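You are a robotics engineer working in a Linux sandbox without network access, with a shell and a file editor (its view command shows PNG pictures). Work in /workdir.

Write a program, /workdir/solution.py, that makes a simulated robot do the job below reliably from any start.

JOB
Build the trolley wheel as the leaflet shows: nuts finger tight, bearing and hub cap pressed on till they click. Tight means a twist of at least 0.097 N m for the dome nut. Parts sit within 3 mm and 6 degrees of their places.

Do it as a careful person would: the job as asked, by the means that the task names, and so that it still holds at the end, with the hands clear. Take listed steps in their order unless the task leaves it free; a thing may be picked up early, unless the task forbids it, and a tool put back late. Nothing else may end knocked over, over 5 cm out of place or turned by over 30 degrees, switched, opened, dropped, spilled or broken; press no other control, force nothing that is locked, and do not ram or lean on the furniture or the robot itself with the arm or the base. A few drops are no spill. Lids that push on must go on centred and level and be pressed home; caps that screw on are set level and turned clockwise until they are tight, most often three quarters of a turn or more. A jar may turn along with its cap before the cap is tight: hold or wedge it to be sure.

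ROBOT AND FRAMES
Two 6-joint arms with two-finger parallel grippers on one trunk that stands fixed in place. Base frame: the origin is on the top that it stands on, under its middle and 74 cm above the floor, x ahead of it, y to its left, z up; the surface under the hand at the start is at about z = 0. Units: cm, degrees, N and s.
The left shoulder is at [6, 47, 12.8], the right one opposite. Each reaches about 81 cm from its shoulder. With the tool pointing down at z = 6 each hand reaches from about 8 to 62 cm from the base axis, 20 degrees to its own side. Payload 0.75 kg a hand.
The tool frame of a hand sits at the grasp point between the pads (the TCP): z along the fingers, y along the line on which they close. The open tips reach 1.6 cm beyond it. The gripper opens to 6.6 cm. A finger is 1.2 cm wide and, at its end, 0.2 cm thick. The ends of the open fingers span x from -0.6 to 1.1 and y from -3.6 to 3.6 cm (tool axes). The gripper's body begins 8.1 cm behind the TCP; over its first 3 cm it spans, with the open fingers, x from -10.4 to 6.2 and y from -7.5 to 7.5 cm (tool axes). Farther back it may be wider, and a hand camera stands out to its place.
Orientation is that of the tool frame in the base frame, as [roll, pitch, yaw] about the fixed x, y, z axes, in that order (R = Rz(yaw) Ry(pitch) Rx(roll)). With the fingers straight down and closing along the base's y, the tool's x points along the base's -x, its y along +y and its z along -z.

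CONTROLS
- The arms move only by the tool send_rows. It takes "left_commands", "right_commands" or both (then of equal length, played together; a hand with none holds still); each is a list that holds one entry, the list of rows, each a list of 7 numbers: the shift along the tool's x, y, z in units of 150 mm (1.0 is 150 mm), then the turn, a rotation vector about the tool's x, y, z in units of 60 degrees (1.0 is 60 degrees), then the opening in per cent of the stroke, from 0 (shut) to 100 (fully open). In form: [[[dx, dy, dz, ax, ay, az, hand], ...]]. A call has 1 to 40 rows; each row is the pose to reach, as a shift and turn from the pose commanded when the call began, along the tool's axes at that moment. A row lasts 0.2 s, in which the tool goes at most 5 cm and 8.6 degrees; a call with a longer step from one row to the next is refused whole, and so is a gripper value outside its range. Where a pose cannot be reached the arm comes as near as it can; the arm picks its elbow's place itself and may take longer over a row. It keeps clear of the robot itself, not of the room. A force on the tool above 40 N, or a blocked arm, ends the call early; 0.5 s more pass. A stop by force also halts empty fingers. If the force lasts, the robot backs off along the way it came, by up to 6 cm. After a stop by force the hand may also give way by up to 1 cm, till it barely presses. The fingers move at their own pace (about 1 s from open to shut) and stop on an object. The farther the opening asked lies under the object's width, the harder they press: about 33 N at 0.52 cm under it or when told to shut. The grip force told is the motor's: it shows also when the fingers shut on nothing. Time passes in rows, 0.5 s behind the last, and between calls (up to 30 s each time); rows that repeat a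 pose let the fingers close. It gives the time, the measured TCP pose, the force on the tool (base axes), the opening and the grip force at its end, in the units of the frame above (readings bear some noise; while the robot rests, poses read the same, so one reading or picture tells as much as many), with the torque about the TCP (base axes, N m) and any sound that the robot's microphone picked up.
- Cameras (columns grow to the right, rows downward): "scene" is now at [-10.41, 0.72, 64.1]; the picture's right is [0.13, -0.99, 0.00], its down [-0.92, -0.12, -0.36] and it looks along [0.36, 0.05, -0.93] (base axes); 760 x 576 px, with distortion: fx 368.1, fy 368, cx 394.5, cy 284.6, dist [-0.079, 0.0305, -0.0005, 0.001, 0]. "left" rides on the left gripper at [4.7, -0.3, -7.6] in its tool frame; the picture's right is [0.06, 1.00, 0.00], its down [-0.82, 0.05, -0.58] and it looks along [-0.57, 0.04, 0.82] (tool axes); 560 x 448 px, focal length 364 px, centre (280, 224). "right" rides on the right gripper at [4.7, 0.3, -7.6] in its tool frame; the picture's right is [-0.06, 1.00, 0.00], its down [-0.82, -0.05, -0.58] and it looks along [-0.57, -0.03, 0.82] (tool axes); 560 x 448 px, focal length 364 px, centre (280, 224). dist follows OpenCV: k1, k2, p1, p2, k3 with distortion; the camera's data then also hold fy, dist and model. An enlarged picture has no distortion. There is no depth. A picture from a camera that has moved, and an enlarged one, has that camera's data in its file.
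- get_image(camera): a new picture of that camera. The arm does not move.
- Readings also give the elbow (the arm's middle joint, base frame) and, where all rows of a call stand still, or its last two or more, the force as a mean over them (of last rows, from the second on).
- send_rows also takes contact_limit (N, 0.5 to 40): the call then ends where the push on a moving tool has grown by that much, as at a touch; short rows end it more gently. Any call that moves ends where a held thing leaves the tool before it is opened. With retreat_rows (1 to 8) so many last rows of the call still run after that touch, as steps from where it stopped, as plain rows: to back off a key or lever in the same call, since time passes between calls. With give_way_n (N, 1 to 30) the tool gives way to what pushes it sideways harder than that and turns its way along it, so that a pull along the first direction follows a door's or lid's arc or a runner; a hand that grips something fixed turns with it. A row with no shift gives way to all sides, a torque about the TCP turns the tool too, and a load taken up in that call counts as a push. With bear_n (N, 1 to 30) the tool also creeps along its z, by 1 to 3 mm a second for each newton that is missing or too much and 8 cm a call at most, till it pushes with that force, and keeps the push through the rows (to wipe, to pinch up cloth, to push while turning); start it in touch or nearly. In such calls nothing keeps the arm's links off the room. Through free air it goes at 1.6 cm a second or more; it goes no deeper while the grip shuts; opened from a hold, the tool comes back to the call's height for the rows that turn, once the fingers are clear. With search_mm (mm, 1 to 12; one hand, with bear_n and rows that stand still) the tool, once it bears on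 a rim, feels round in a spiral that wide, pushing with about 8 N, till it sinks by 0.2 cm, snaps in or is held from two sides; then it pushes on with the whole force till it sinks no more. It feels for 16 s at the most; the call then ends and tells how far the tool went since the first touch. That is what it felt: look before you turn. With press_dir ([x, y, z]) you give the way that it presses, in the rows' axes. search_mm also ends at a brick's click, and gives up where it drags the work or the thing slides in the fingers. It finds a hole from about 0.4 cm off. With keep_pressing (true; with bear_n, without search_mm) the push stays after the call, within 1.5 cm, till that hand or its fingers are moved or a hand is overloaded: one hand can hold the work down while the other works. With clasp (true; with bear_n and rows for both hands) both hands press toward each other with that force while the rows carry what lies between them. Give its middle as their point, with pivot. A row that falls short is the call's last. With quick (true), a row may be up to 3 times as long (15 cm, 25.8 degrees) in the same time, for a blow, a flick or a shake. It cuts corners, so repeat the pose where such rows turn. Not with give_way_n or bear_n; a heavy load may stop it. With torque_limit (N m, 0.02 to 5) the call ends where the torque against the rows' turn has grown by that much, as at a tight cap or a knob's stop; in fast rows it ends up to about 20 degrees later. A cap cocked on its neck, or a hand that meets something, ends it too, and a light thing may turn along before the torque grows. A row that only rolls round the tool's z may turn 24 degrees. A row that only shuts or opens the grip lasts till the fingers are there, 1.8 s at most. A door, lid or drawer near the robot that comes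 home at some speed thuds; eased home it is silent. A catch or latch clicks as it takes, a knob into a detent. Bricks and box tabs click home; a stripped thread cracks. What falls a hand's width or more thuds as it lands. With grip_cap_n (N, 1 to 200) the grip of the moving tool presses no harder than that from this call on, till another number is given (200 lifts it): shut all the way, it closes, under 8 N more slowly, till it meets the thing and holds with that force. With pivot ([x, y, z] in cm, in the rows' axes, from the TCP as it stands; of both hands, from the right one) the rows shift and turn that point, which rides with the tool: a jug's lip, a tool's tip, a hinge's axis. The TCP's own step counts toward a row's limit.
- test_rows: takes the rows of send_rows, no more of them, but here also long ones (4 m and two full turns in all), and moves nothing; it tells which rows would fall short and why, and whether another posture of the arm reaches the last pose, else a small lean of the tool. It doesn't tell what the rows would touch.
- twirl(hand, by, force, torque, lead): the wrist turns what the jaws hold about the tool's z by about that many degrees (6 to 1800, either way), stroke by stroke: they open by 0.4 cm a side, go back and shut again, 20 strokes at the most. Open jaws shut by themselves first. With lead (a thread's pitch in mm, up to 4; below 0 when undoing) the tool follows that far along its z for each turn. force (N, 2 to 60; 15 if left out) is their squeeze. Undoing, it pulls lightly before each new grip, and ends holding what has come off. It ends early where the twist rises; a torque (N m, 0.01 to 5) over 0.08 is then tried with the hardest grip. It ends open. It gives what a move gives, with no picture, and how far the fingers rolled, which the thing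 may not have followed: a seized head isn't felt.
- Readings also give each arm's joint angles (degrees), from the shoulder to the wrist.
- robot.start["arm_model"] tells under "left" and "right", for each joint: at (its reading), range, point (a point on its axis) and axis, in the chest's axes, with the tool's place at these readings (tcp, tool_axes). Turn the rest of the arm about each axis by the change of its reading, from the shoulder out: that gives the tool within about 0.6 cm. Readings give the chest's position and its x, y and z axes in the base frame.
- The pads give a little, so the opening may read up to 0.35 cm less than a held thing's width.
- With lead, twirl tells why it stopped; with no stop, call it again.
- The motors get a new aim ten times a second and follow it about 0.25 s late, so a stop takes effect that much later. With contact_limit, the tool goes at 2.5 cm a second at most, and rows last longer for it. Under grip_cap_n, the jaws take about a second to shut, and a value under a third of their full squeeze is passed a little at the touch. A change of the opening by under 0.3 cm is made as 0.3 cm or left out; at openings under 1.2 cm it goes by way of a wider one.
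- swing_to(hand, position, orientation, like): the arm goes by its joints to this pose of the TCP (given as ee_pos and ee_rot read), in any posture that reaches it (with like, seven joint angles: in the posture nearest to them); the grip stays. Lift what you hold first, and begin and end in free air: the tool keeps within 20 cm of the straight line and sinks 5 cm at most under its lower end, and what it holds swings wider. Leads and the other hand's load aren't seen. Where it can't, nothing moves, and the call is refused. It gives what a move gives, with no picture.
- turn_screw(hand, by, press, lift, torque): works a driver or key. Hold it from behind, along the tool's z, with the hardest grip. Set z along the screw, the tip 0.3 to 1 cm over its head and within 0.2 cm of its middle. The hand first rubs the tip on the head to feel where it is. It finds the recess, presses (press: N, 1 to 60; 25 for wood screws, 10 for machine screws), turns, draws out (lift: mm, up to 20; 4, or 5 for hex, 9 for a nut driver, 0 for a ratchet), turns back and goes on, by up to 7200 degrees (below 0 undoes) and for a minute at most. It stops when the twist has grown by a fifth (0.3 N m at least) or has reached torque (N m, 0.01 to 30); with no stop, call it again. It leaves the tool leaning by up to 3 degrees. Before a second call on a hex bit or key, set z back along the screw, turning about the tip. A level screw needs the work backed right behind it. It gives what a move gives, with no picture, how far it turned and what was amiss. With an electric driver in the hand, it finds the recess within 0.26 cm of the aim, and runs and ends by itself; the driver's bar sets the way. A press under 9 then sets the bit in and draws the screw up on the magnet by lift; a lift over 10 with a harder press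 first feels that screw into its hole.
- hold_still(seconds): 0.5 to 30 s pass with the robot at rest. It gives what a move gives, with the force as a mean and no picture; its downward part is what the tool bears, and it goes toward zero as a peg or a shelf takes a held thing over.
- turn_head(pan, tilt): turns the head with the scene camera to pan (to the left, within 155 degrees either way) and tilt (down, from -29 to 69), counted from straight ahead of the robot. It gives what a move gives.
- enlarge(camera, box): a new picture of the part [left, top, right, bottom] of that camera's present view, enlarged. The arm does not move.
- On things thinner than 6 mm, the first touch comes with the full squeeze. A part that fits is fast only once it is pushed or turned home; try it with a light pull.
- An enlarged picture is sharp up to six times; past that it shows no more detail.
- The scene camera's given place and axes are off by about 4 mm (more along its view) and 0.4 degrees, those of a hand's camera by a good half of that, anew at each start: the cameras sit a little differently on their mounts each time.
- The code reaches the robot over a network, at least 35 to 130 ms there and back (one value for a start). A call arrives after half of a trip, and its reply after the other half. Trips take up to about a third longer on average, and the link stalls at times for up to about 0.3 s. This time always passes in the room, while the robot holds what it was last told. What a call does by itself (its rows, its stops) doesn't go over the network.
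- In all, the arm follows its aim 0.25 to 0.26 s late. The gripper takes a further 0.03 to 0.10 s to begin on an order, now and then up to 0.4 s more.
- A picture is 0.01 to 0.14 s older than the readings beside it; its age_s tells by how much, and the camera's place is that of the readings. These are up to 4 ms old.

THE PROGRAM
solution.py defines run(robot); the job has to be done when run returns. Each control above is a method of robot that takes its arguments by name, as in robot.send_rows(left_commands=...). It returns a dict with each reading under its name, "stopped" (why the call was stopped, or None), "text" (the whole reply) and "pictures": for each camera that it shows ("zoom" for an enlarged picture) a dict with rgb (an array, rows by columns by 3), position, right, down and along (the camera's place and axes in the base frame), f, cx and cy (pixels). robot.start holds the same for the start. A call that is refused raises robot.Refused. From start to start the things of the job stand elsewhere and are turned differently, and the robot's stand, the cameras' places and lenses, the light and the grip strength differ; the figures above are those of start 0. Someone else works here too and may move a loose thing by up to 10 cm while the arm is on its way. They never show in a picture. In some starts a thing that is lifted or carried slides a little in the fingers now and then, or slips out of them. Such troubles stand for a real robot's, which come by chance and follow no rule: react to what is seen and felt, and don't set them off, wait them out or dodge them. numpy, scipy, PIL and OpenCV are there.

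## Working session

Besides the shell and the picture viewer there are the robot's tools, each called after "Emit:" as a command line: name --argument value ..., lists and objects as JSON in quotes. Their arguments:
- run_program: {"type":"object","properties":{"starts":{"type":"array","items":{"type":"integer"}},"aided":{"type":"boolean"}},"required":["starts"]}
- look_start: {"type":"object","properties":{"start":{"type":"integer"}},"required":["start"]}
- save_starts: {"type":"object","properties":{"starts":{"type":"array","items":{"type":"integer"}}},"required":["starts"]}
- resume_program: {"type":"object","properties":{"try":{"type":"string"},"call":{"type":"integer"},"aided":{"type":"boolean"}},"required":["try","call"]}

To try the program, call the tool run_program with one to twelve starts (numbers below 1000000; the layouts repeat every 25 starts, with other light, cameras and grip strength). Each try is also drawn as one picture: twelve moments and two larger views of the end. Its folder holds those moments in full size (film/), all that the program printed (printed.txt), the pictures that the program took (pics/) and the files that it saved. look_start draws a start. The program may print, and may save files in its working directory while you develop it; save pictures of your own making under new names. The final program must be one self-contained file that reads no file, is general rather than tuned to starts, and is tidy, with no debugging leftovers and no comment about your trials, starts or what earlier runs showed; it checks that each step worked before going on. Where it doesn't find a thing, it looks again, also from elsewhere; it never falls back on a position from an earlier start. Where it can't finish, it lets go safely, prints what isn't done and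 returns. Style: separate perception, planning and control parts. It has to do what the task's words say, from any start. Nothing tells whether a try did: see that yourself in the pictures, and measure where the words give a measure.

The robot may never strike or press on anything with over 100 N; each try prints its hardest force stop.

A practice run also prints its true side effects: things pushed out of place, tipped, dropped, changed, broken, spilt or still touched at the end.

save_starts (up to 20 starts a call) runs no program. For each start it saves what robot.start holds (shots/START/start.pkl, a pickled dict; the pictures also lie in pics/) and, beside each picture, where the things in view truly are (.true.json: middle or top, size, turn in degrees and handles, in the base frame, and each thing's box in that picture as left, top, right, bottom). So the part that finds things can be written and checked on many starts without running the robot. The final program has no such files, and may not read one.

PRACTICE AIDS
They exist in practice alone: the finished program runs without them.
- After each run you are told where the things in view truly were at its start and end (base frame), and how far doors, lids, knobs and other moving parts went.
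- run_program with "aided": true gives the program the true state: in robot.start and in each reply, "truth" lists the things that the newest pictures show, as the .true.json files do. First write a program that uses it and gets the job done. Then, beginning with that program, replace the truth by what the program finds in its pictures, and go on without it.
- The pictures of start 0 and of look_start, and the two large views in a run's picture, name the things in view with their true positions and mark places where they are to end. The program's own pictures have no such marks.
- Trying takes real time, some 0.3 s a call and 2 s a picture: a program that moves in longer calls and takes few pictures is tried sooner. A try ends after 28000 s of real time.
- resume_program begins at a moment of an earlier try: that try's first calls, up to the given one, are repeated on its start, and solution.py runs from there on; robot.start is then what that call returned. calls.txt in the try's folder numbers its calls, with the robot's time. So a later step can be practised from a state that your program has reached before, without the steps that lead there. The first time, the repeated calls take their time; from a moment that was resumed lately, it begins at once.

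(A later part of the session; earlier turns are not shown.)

View /workdir/dev/retry_sheet0.png

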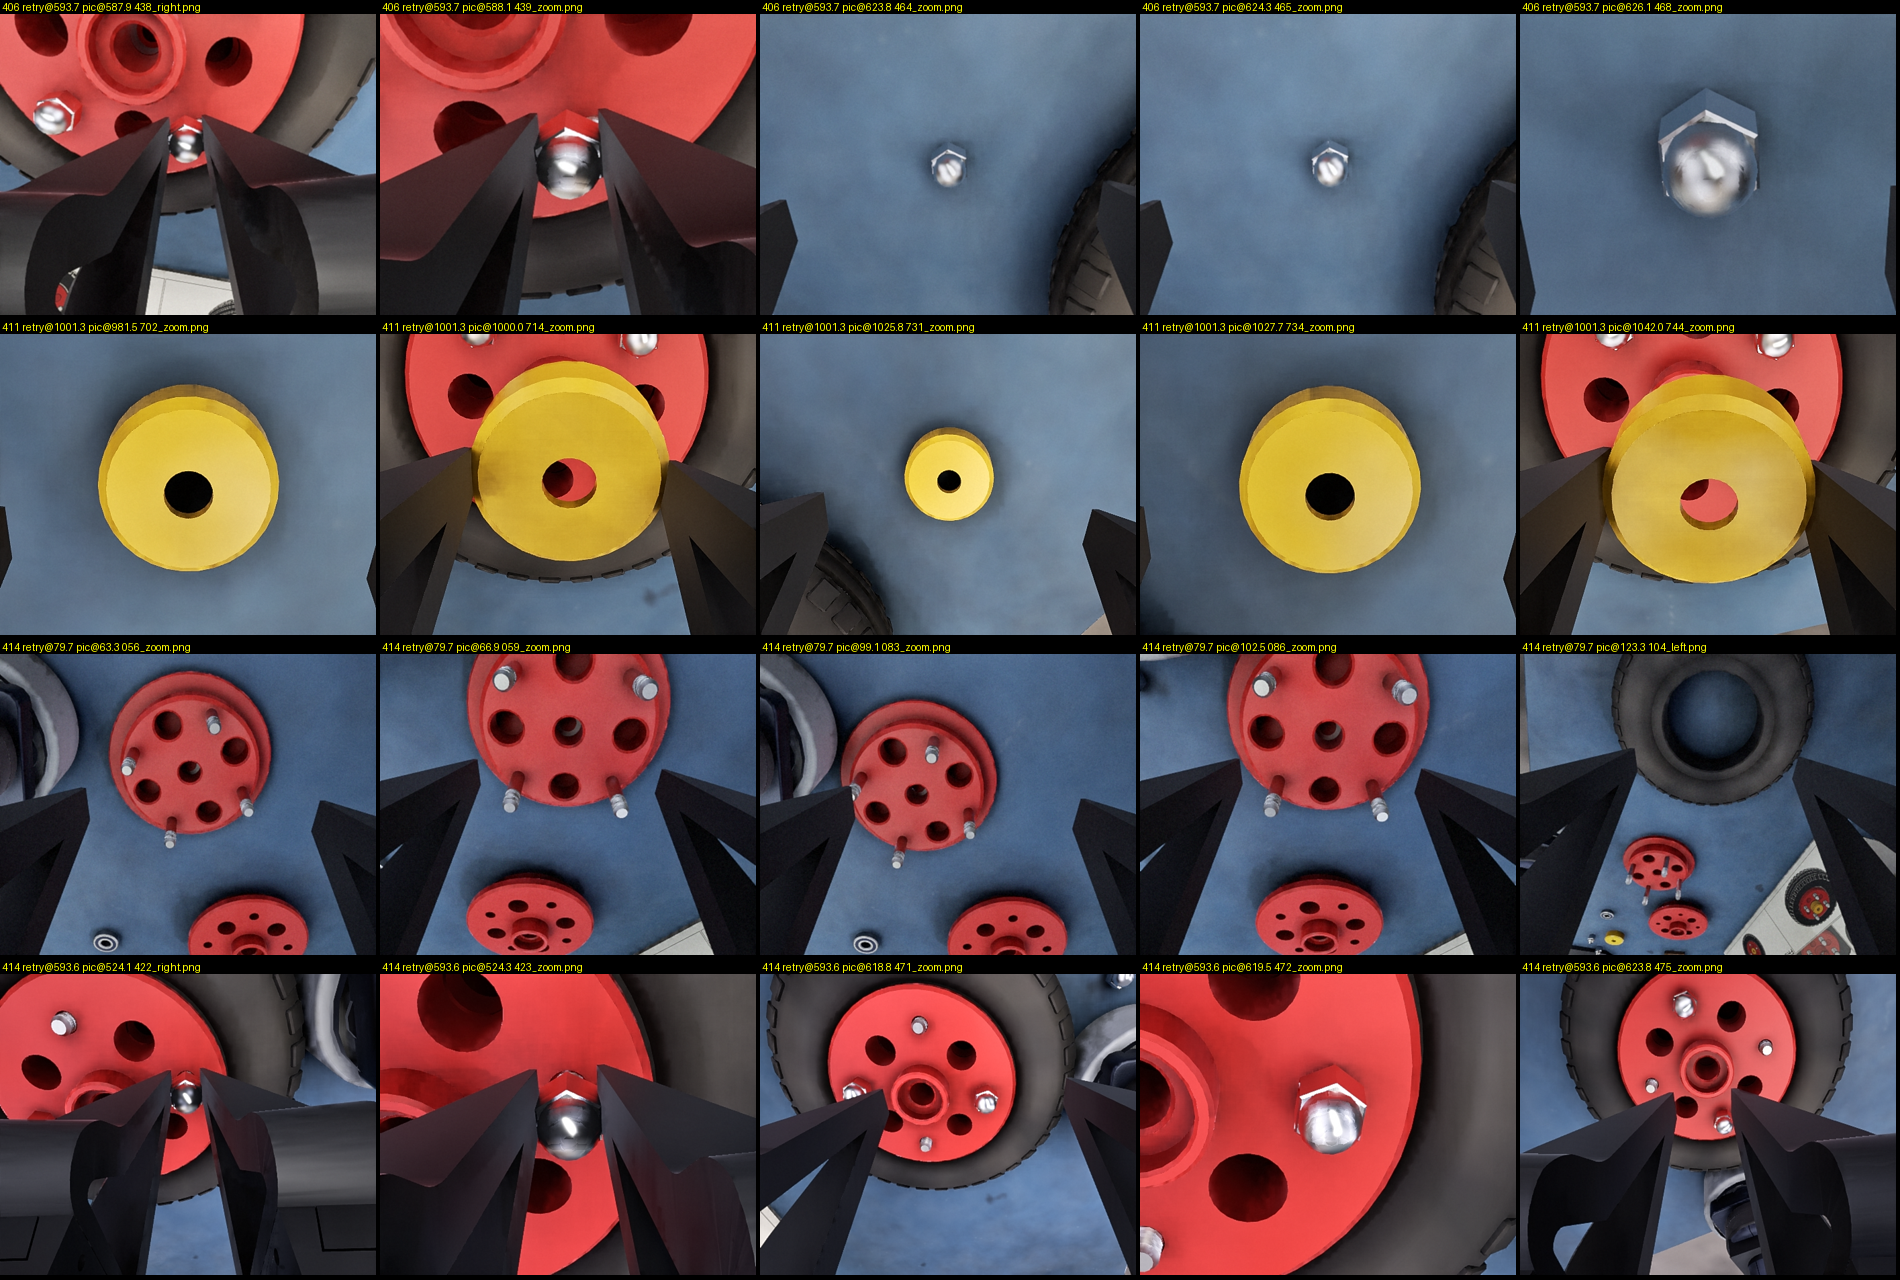

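View /workdir/dev/retry_sheet1.png

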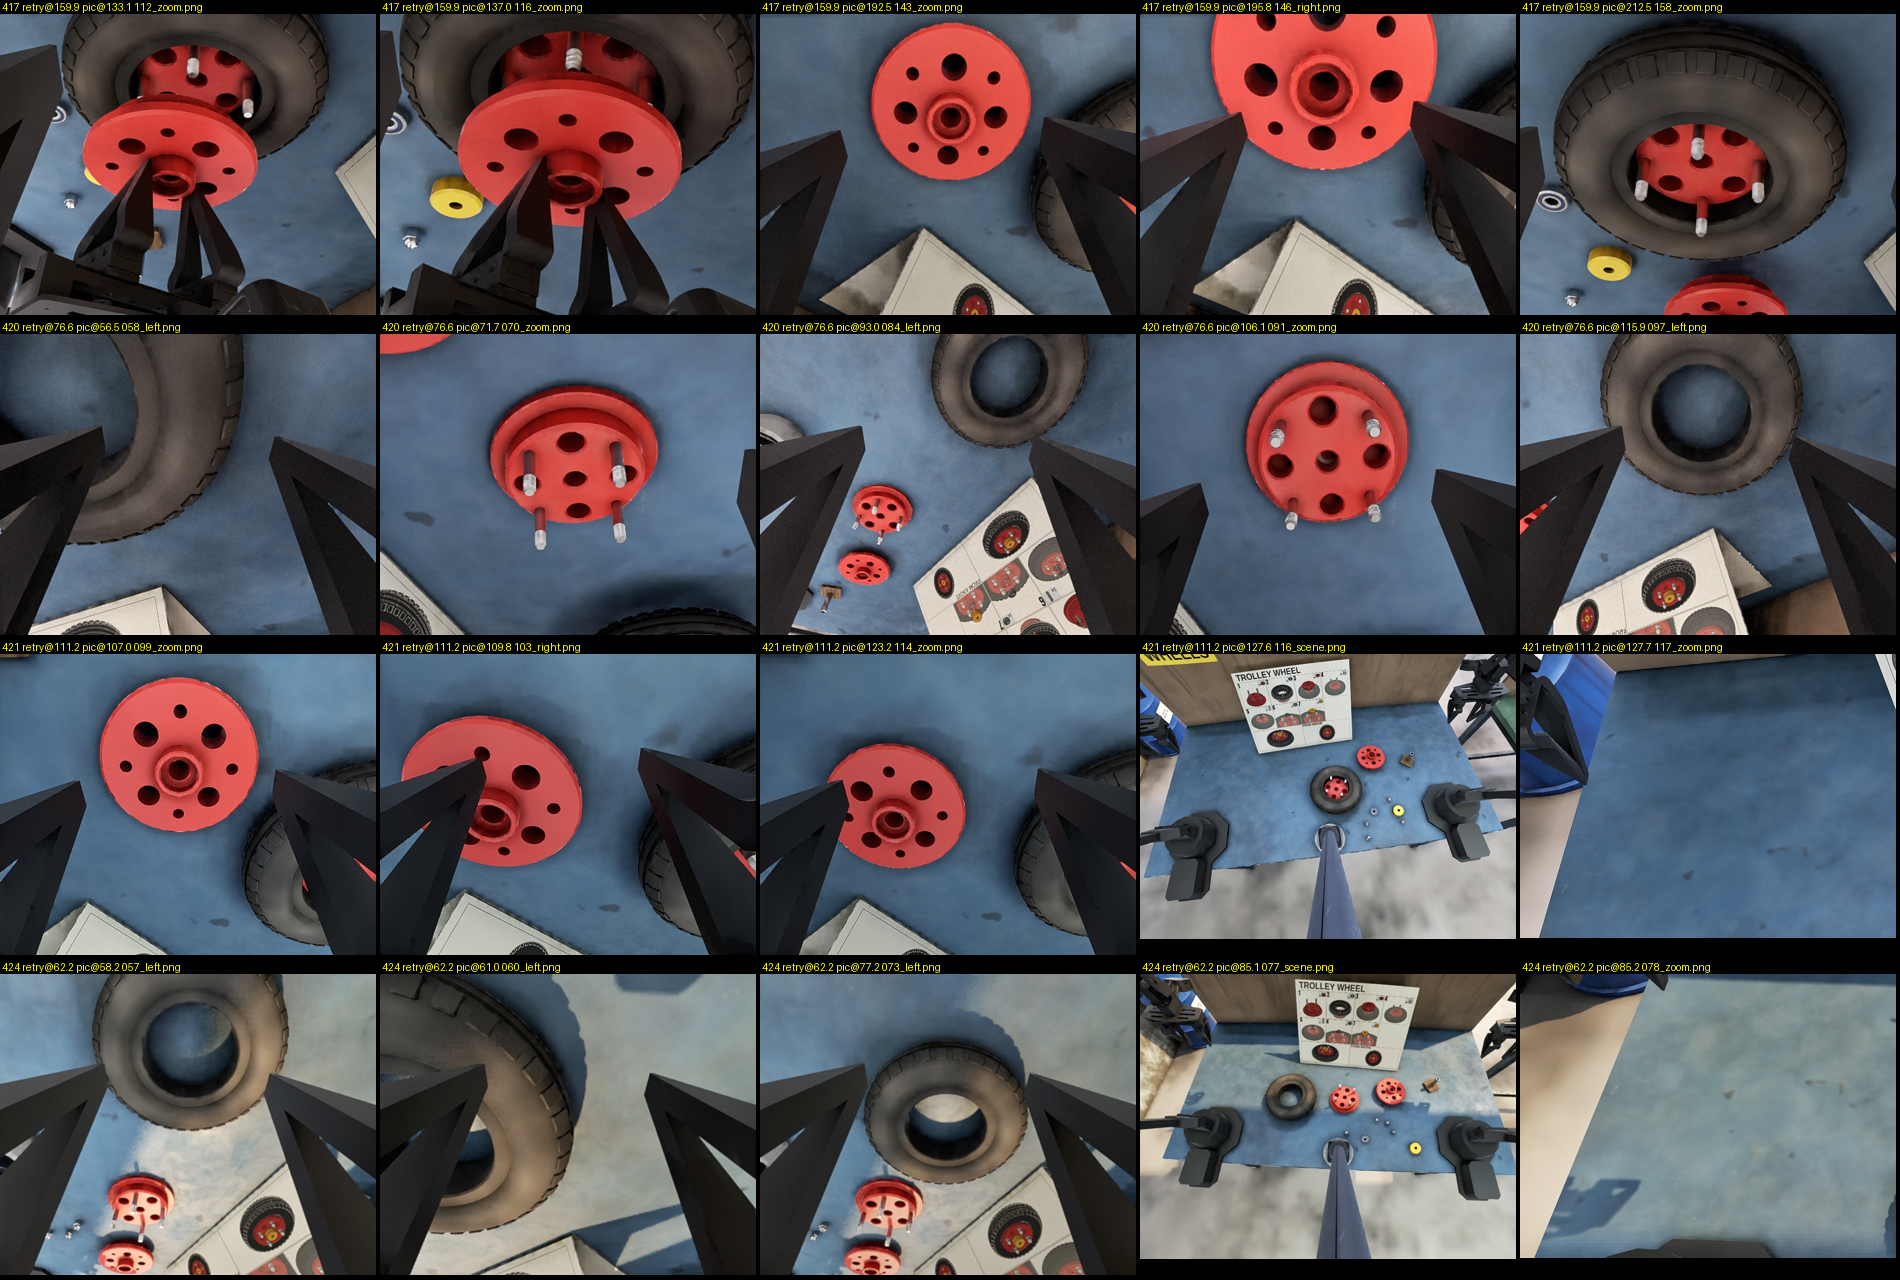

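```bash
cd /workdir && sed -n 1040,1085p solution.py; sed -n 46,82p runs/078_start420/calls.txt; python3 - <<'E'
from PIL import Image
d='runs/078_start420/pics/'
im=Image.new('RGB',(1800,1000))
for k,n in enumerate(['035_scene','058_left','070_zoom','084_left','091_zoom','097_left']):
    i=Image.open(d+n+'.png').convert('RGB'); i.thumbnail((596,496)); im.paste(i,(k%3*600,k//3*500))
im.save('dev/retry_420.png')
E
```

```text
    @staticmethod
    def row(step, opening):
        return [*map(float, step[:3, 3] / 15), *map(float, np.degrees(rotvec_of(step[:3, :3])) / 60),
                float(np.clip(100 * opening / FULL_OPENING, 0, 100))]

    def send(self, rows, **options):
        return self.read(self.robot.send_rows(**{self.side + "_commands": [rows]}, **options))

    def command(self, aims, **options):
        """Leads the joints' command through the given angles. Gives the robot's reply."""
        reply = self.send(self.rows(aims, self.opening), **options)
        self.aim = None if "short" in reply["text"] else self.angles if reply["stopped"] else aims[-1]
        return reply

    def take_command(self):
        """Gives the arm a known command where it stands, but with a straight elbow bent, as that could fold
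        either way. Only for free air."""
        aim = self.angles + self.lead() + max(0.0, LEAST_BEND - self.angles[2]) * np.array([0, -0.53, 1, 0, -0.47, 0])
        goal = self.chain.forward(aim)
        orientation = Rotation.from_matrix(goal[:3, :3]).as_euler("xyz", degrees=True)
        like = np.zeros(7)
        like[self.chain.used] = np.degrees(aim)
        try:
            self.read(self.robot.swing_to(hand=self.side, position=goal[:3, 3].tolist(),
                                          orientation=orientation.tolist(), like=like.tolist()))
        except self.robot.Refused:
            self.read(self.robot.hold_still(seconds=0.5))
        self.aim = aim

    def plan(self, path):
        """The joint angles along a path of true poses, or None where one is out of reach."""
        if self.aim is None:
            self.take_command()
        angles, result = self.angles, []
        for goal in path:
            angles = self.calibration.angles_for(goal, angles)
            if angles is None or np.any(angles < self.chain.low + 0.05) or np.any(angles > self.chain.high - 0.05):
                return None
            result.append(angles)
        return result

    def follow(self, path, opening=None, free=True, **options):
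        """Moves through a list of true poses, one row each. `free` says that nothing is touched on
        the way, so that the move tells how far the joints trail, unless it ends with the wrist straight."""
        self.opening = self.opening if opening is None else opening
46 54.1 s get_image
47 54.3 s test_rows
48 56.5 s send_rows
49 56.5 s get_image
50 57.6 s send_rows
51 58.6 s send_rows
52 60.0 s send_rows
53 61.8 s send_rows
54 63.4 s send_rows
55 65.6 s send_rows
56 65.8 s test_rows
57 70.5 s send_rows
58 71.7 s send_rows
59 71.7 s enlarge
60 73.0 s test_rows
61 75.6 s send_rows
62 76.6 s hold_still
63 77.8 s send_rows
64 78.7 s send_rows
65 82.5 s send_rows
66 87.1 s send_rows
67 88.3 s send_rows
68 88.4 s test_rows
69 93.0 s send_rows
70 93.0 s get_image
71 100.0 s send_rows
72 100.1 s test_rows
73 104.7 s send_rows
74 106.0 s send_rows
75 106.1 s enlarge
76 111.8 s send_rows
77 112.8 s send_rows
78 112.8 s test_rows
79 115.8 s send_rows
80 115.9 s get_image
81 116.1 s test_rows
82 118.4 s send_rows
```

View /workdir/runs/078_start420/film.png

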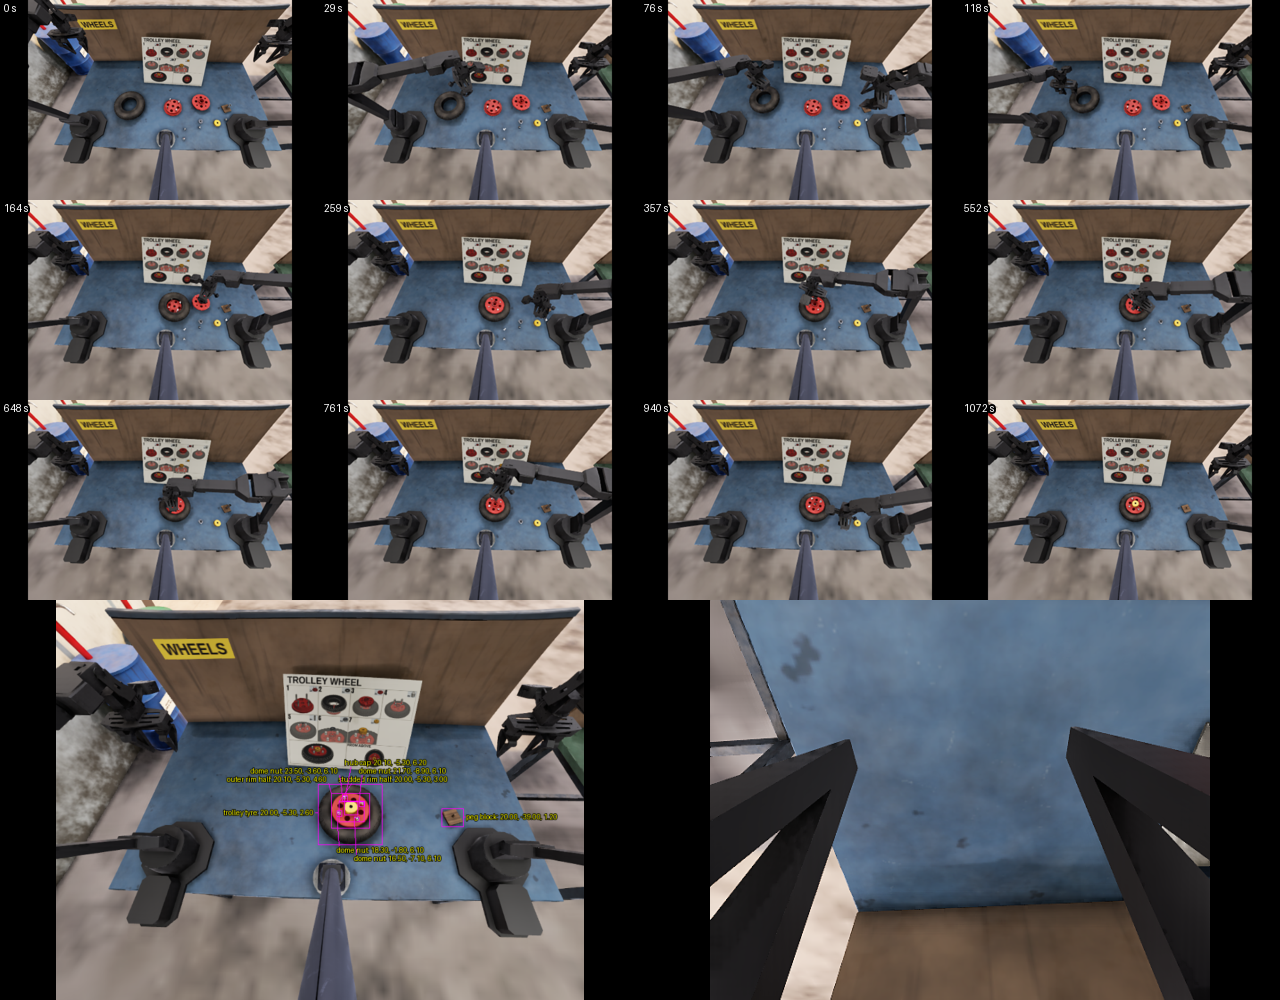

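```bash
cd /workdir && ls runs/078_start420/film; python3 - <<'E'
from PIL import Image
import glob
f=sorted(glob.glob('runs/078_start420/film/*'))
print(f[:5])
im=Image.new('RGB',(1800,600))
for k,p in enumerate(f[1:4]):
    i=Image.open(p).convert('RGB'); w,h=i.size
    im.paste(i.crop((int(.15*w),int(.2*h),int(.55*w),int(.73*h))).resize((596,600),Image.LANCZOS),(k*600,0))
im.save('dev/retry_420b.png')
E
```

```text
00_0s.png
01_29s.png
02_76s.png
03_118s.png
04_164s.png
05_259s.png
06_357s.png
07_552s.png
08_648s.png
09_761s.png
10_940s.png
11_1072s.png
['runs/078_start420/film/00_0s.png', 'runs/078_start420/film/01_29s.png', 'runs/078_start420/film/02_76s.png', 'runs/078_start420/film/03_118s.png', 'runs/078_start420/film/04_164s.png']
```

View /workdir/dev/retry_420b.png

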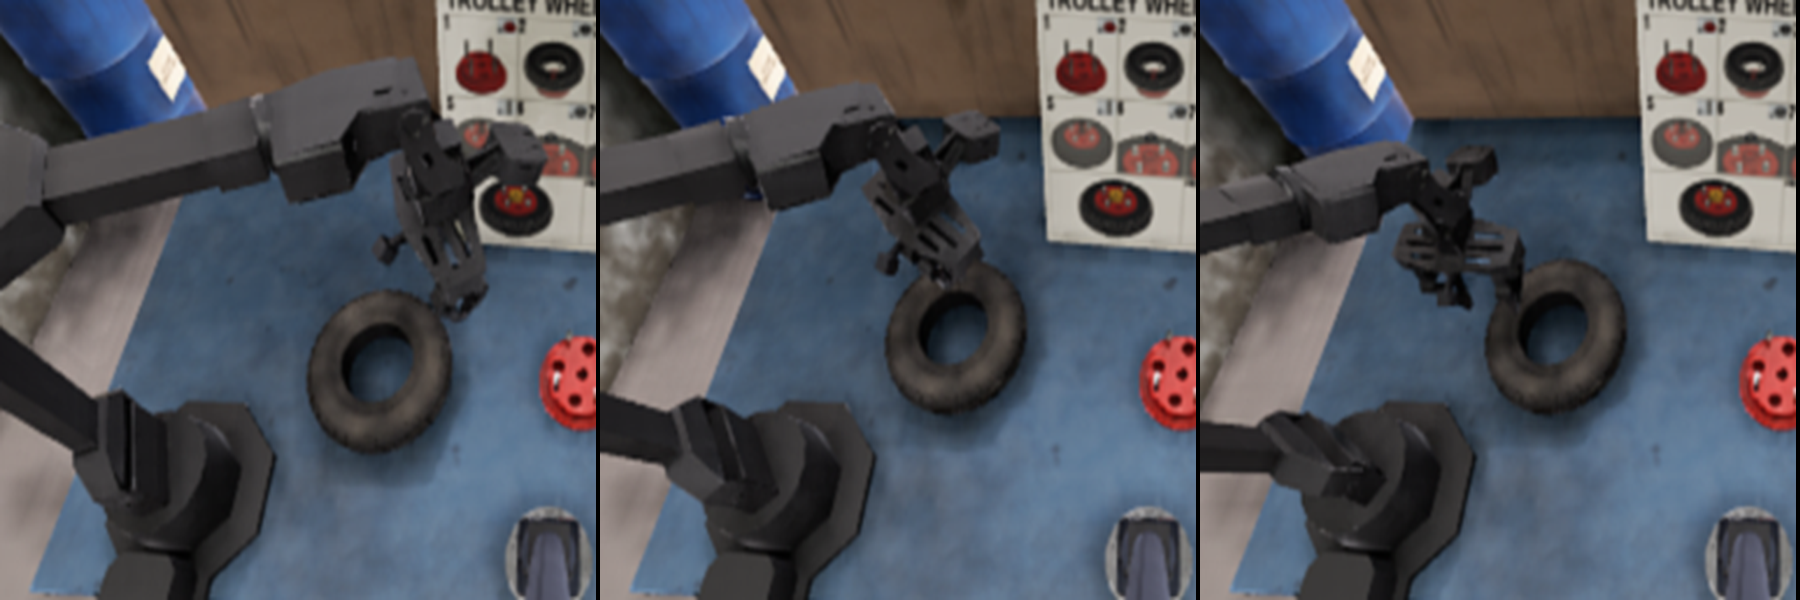

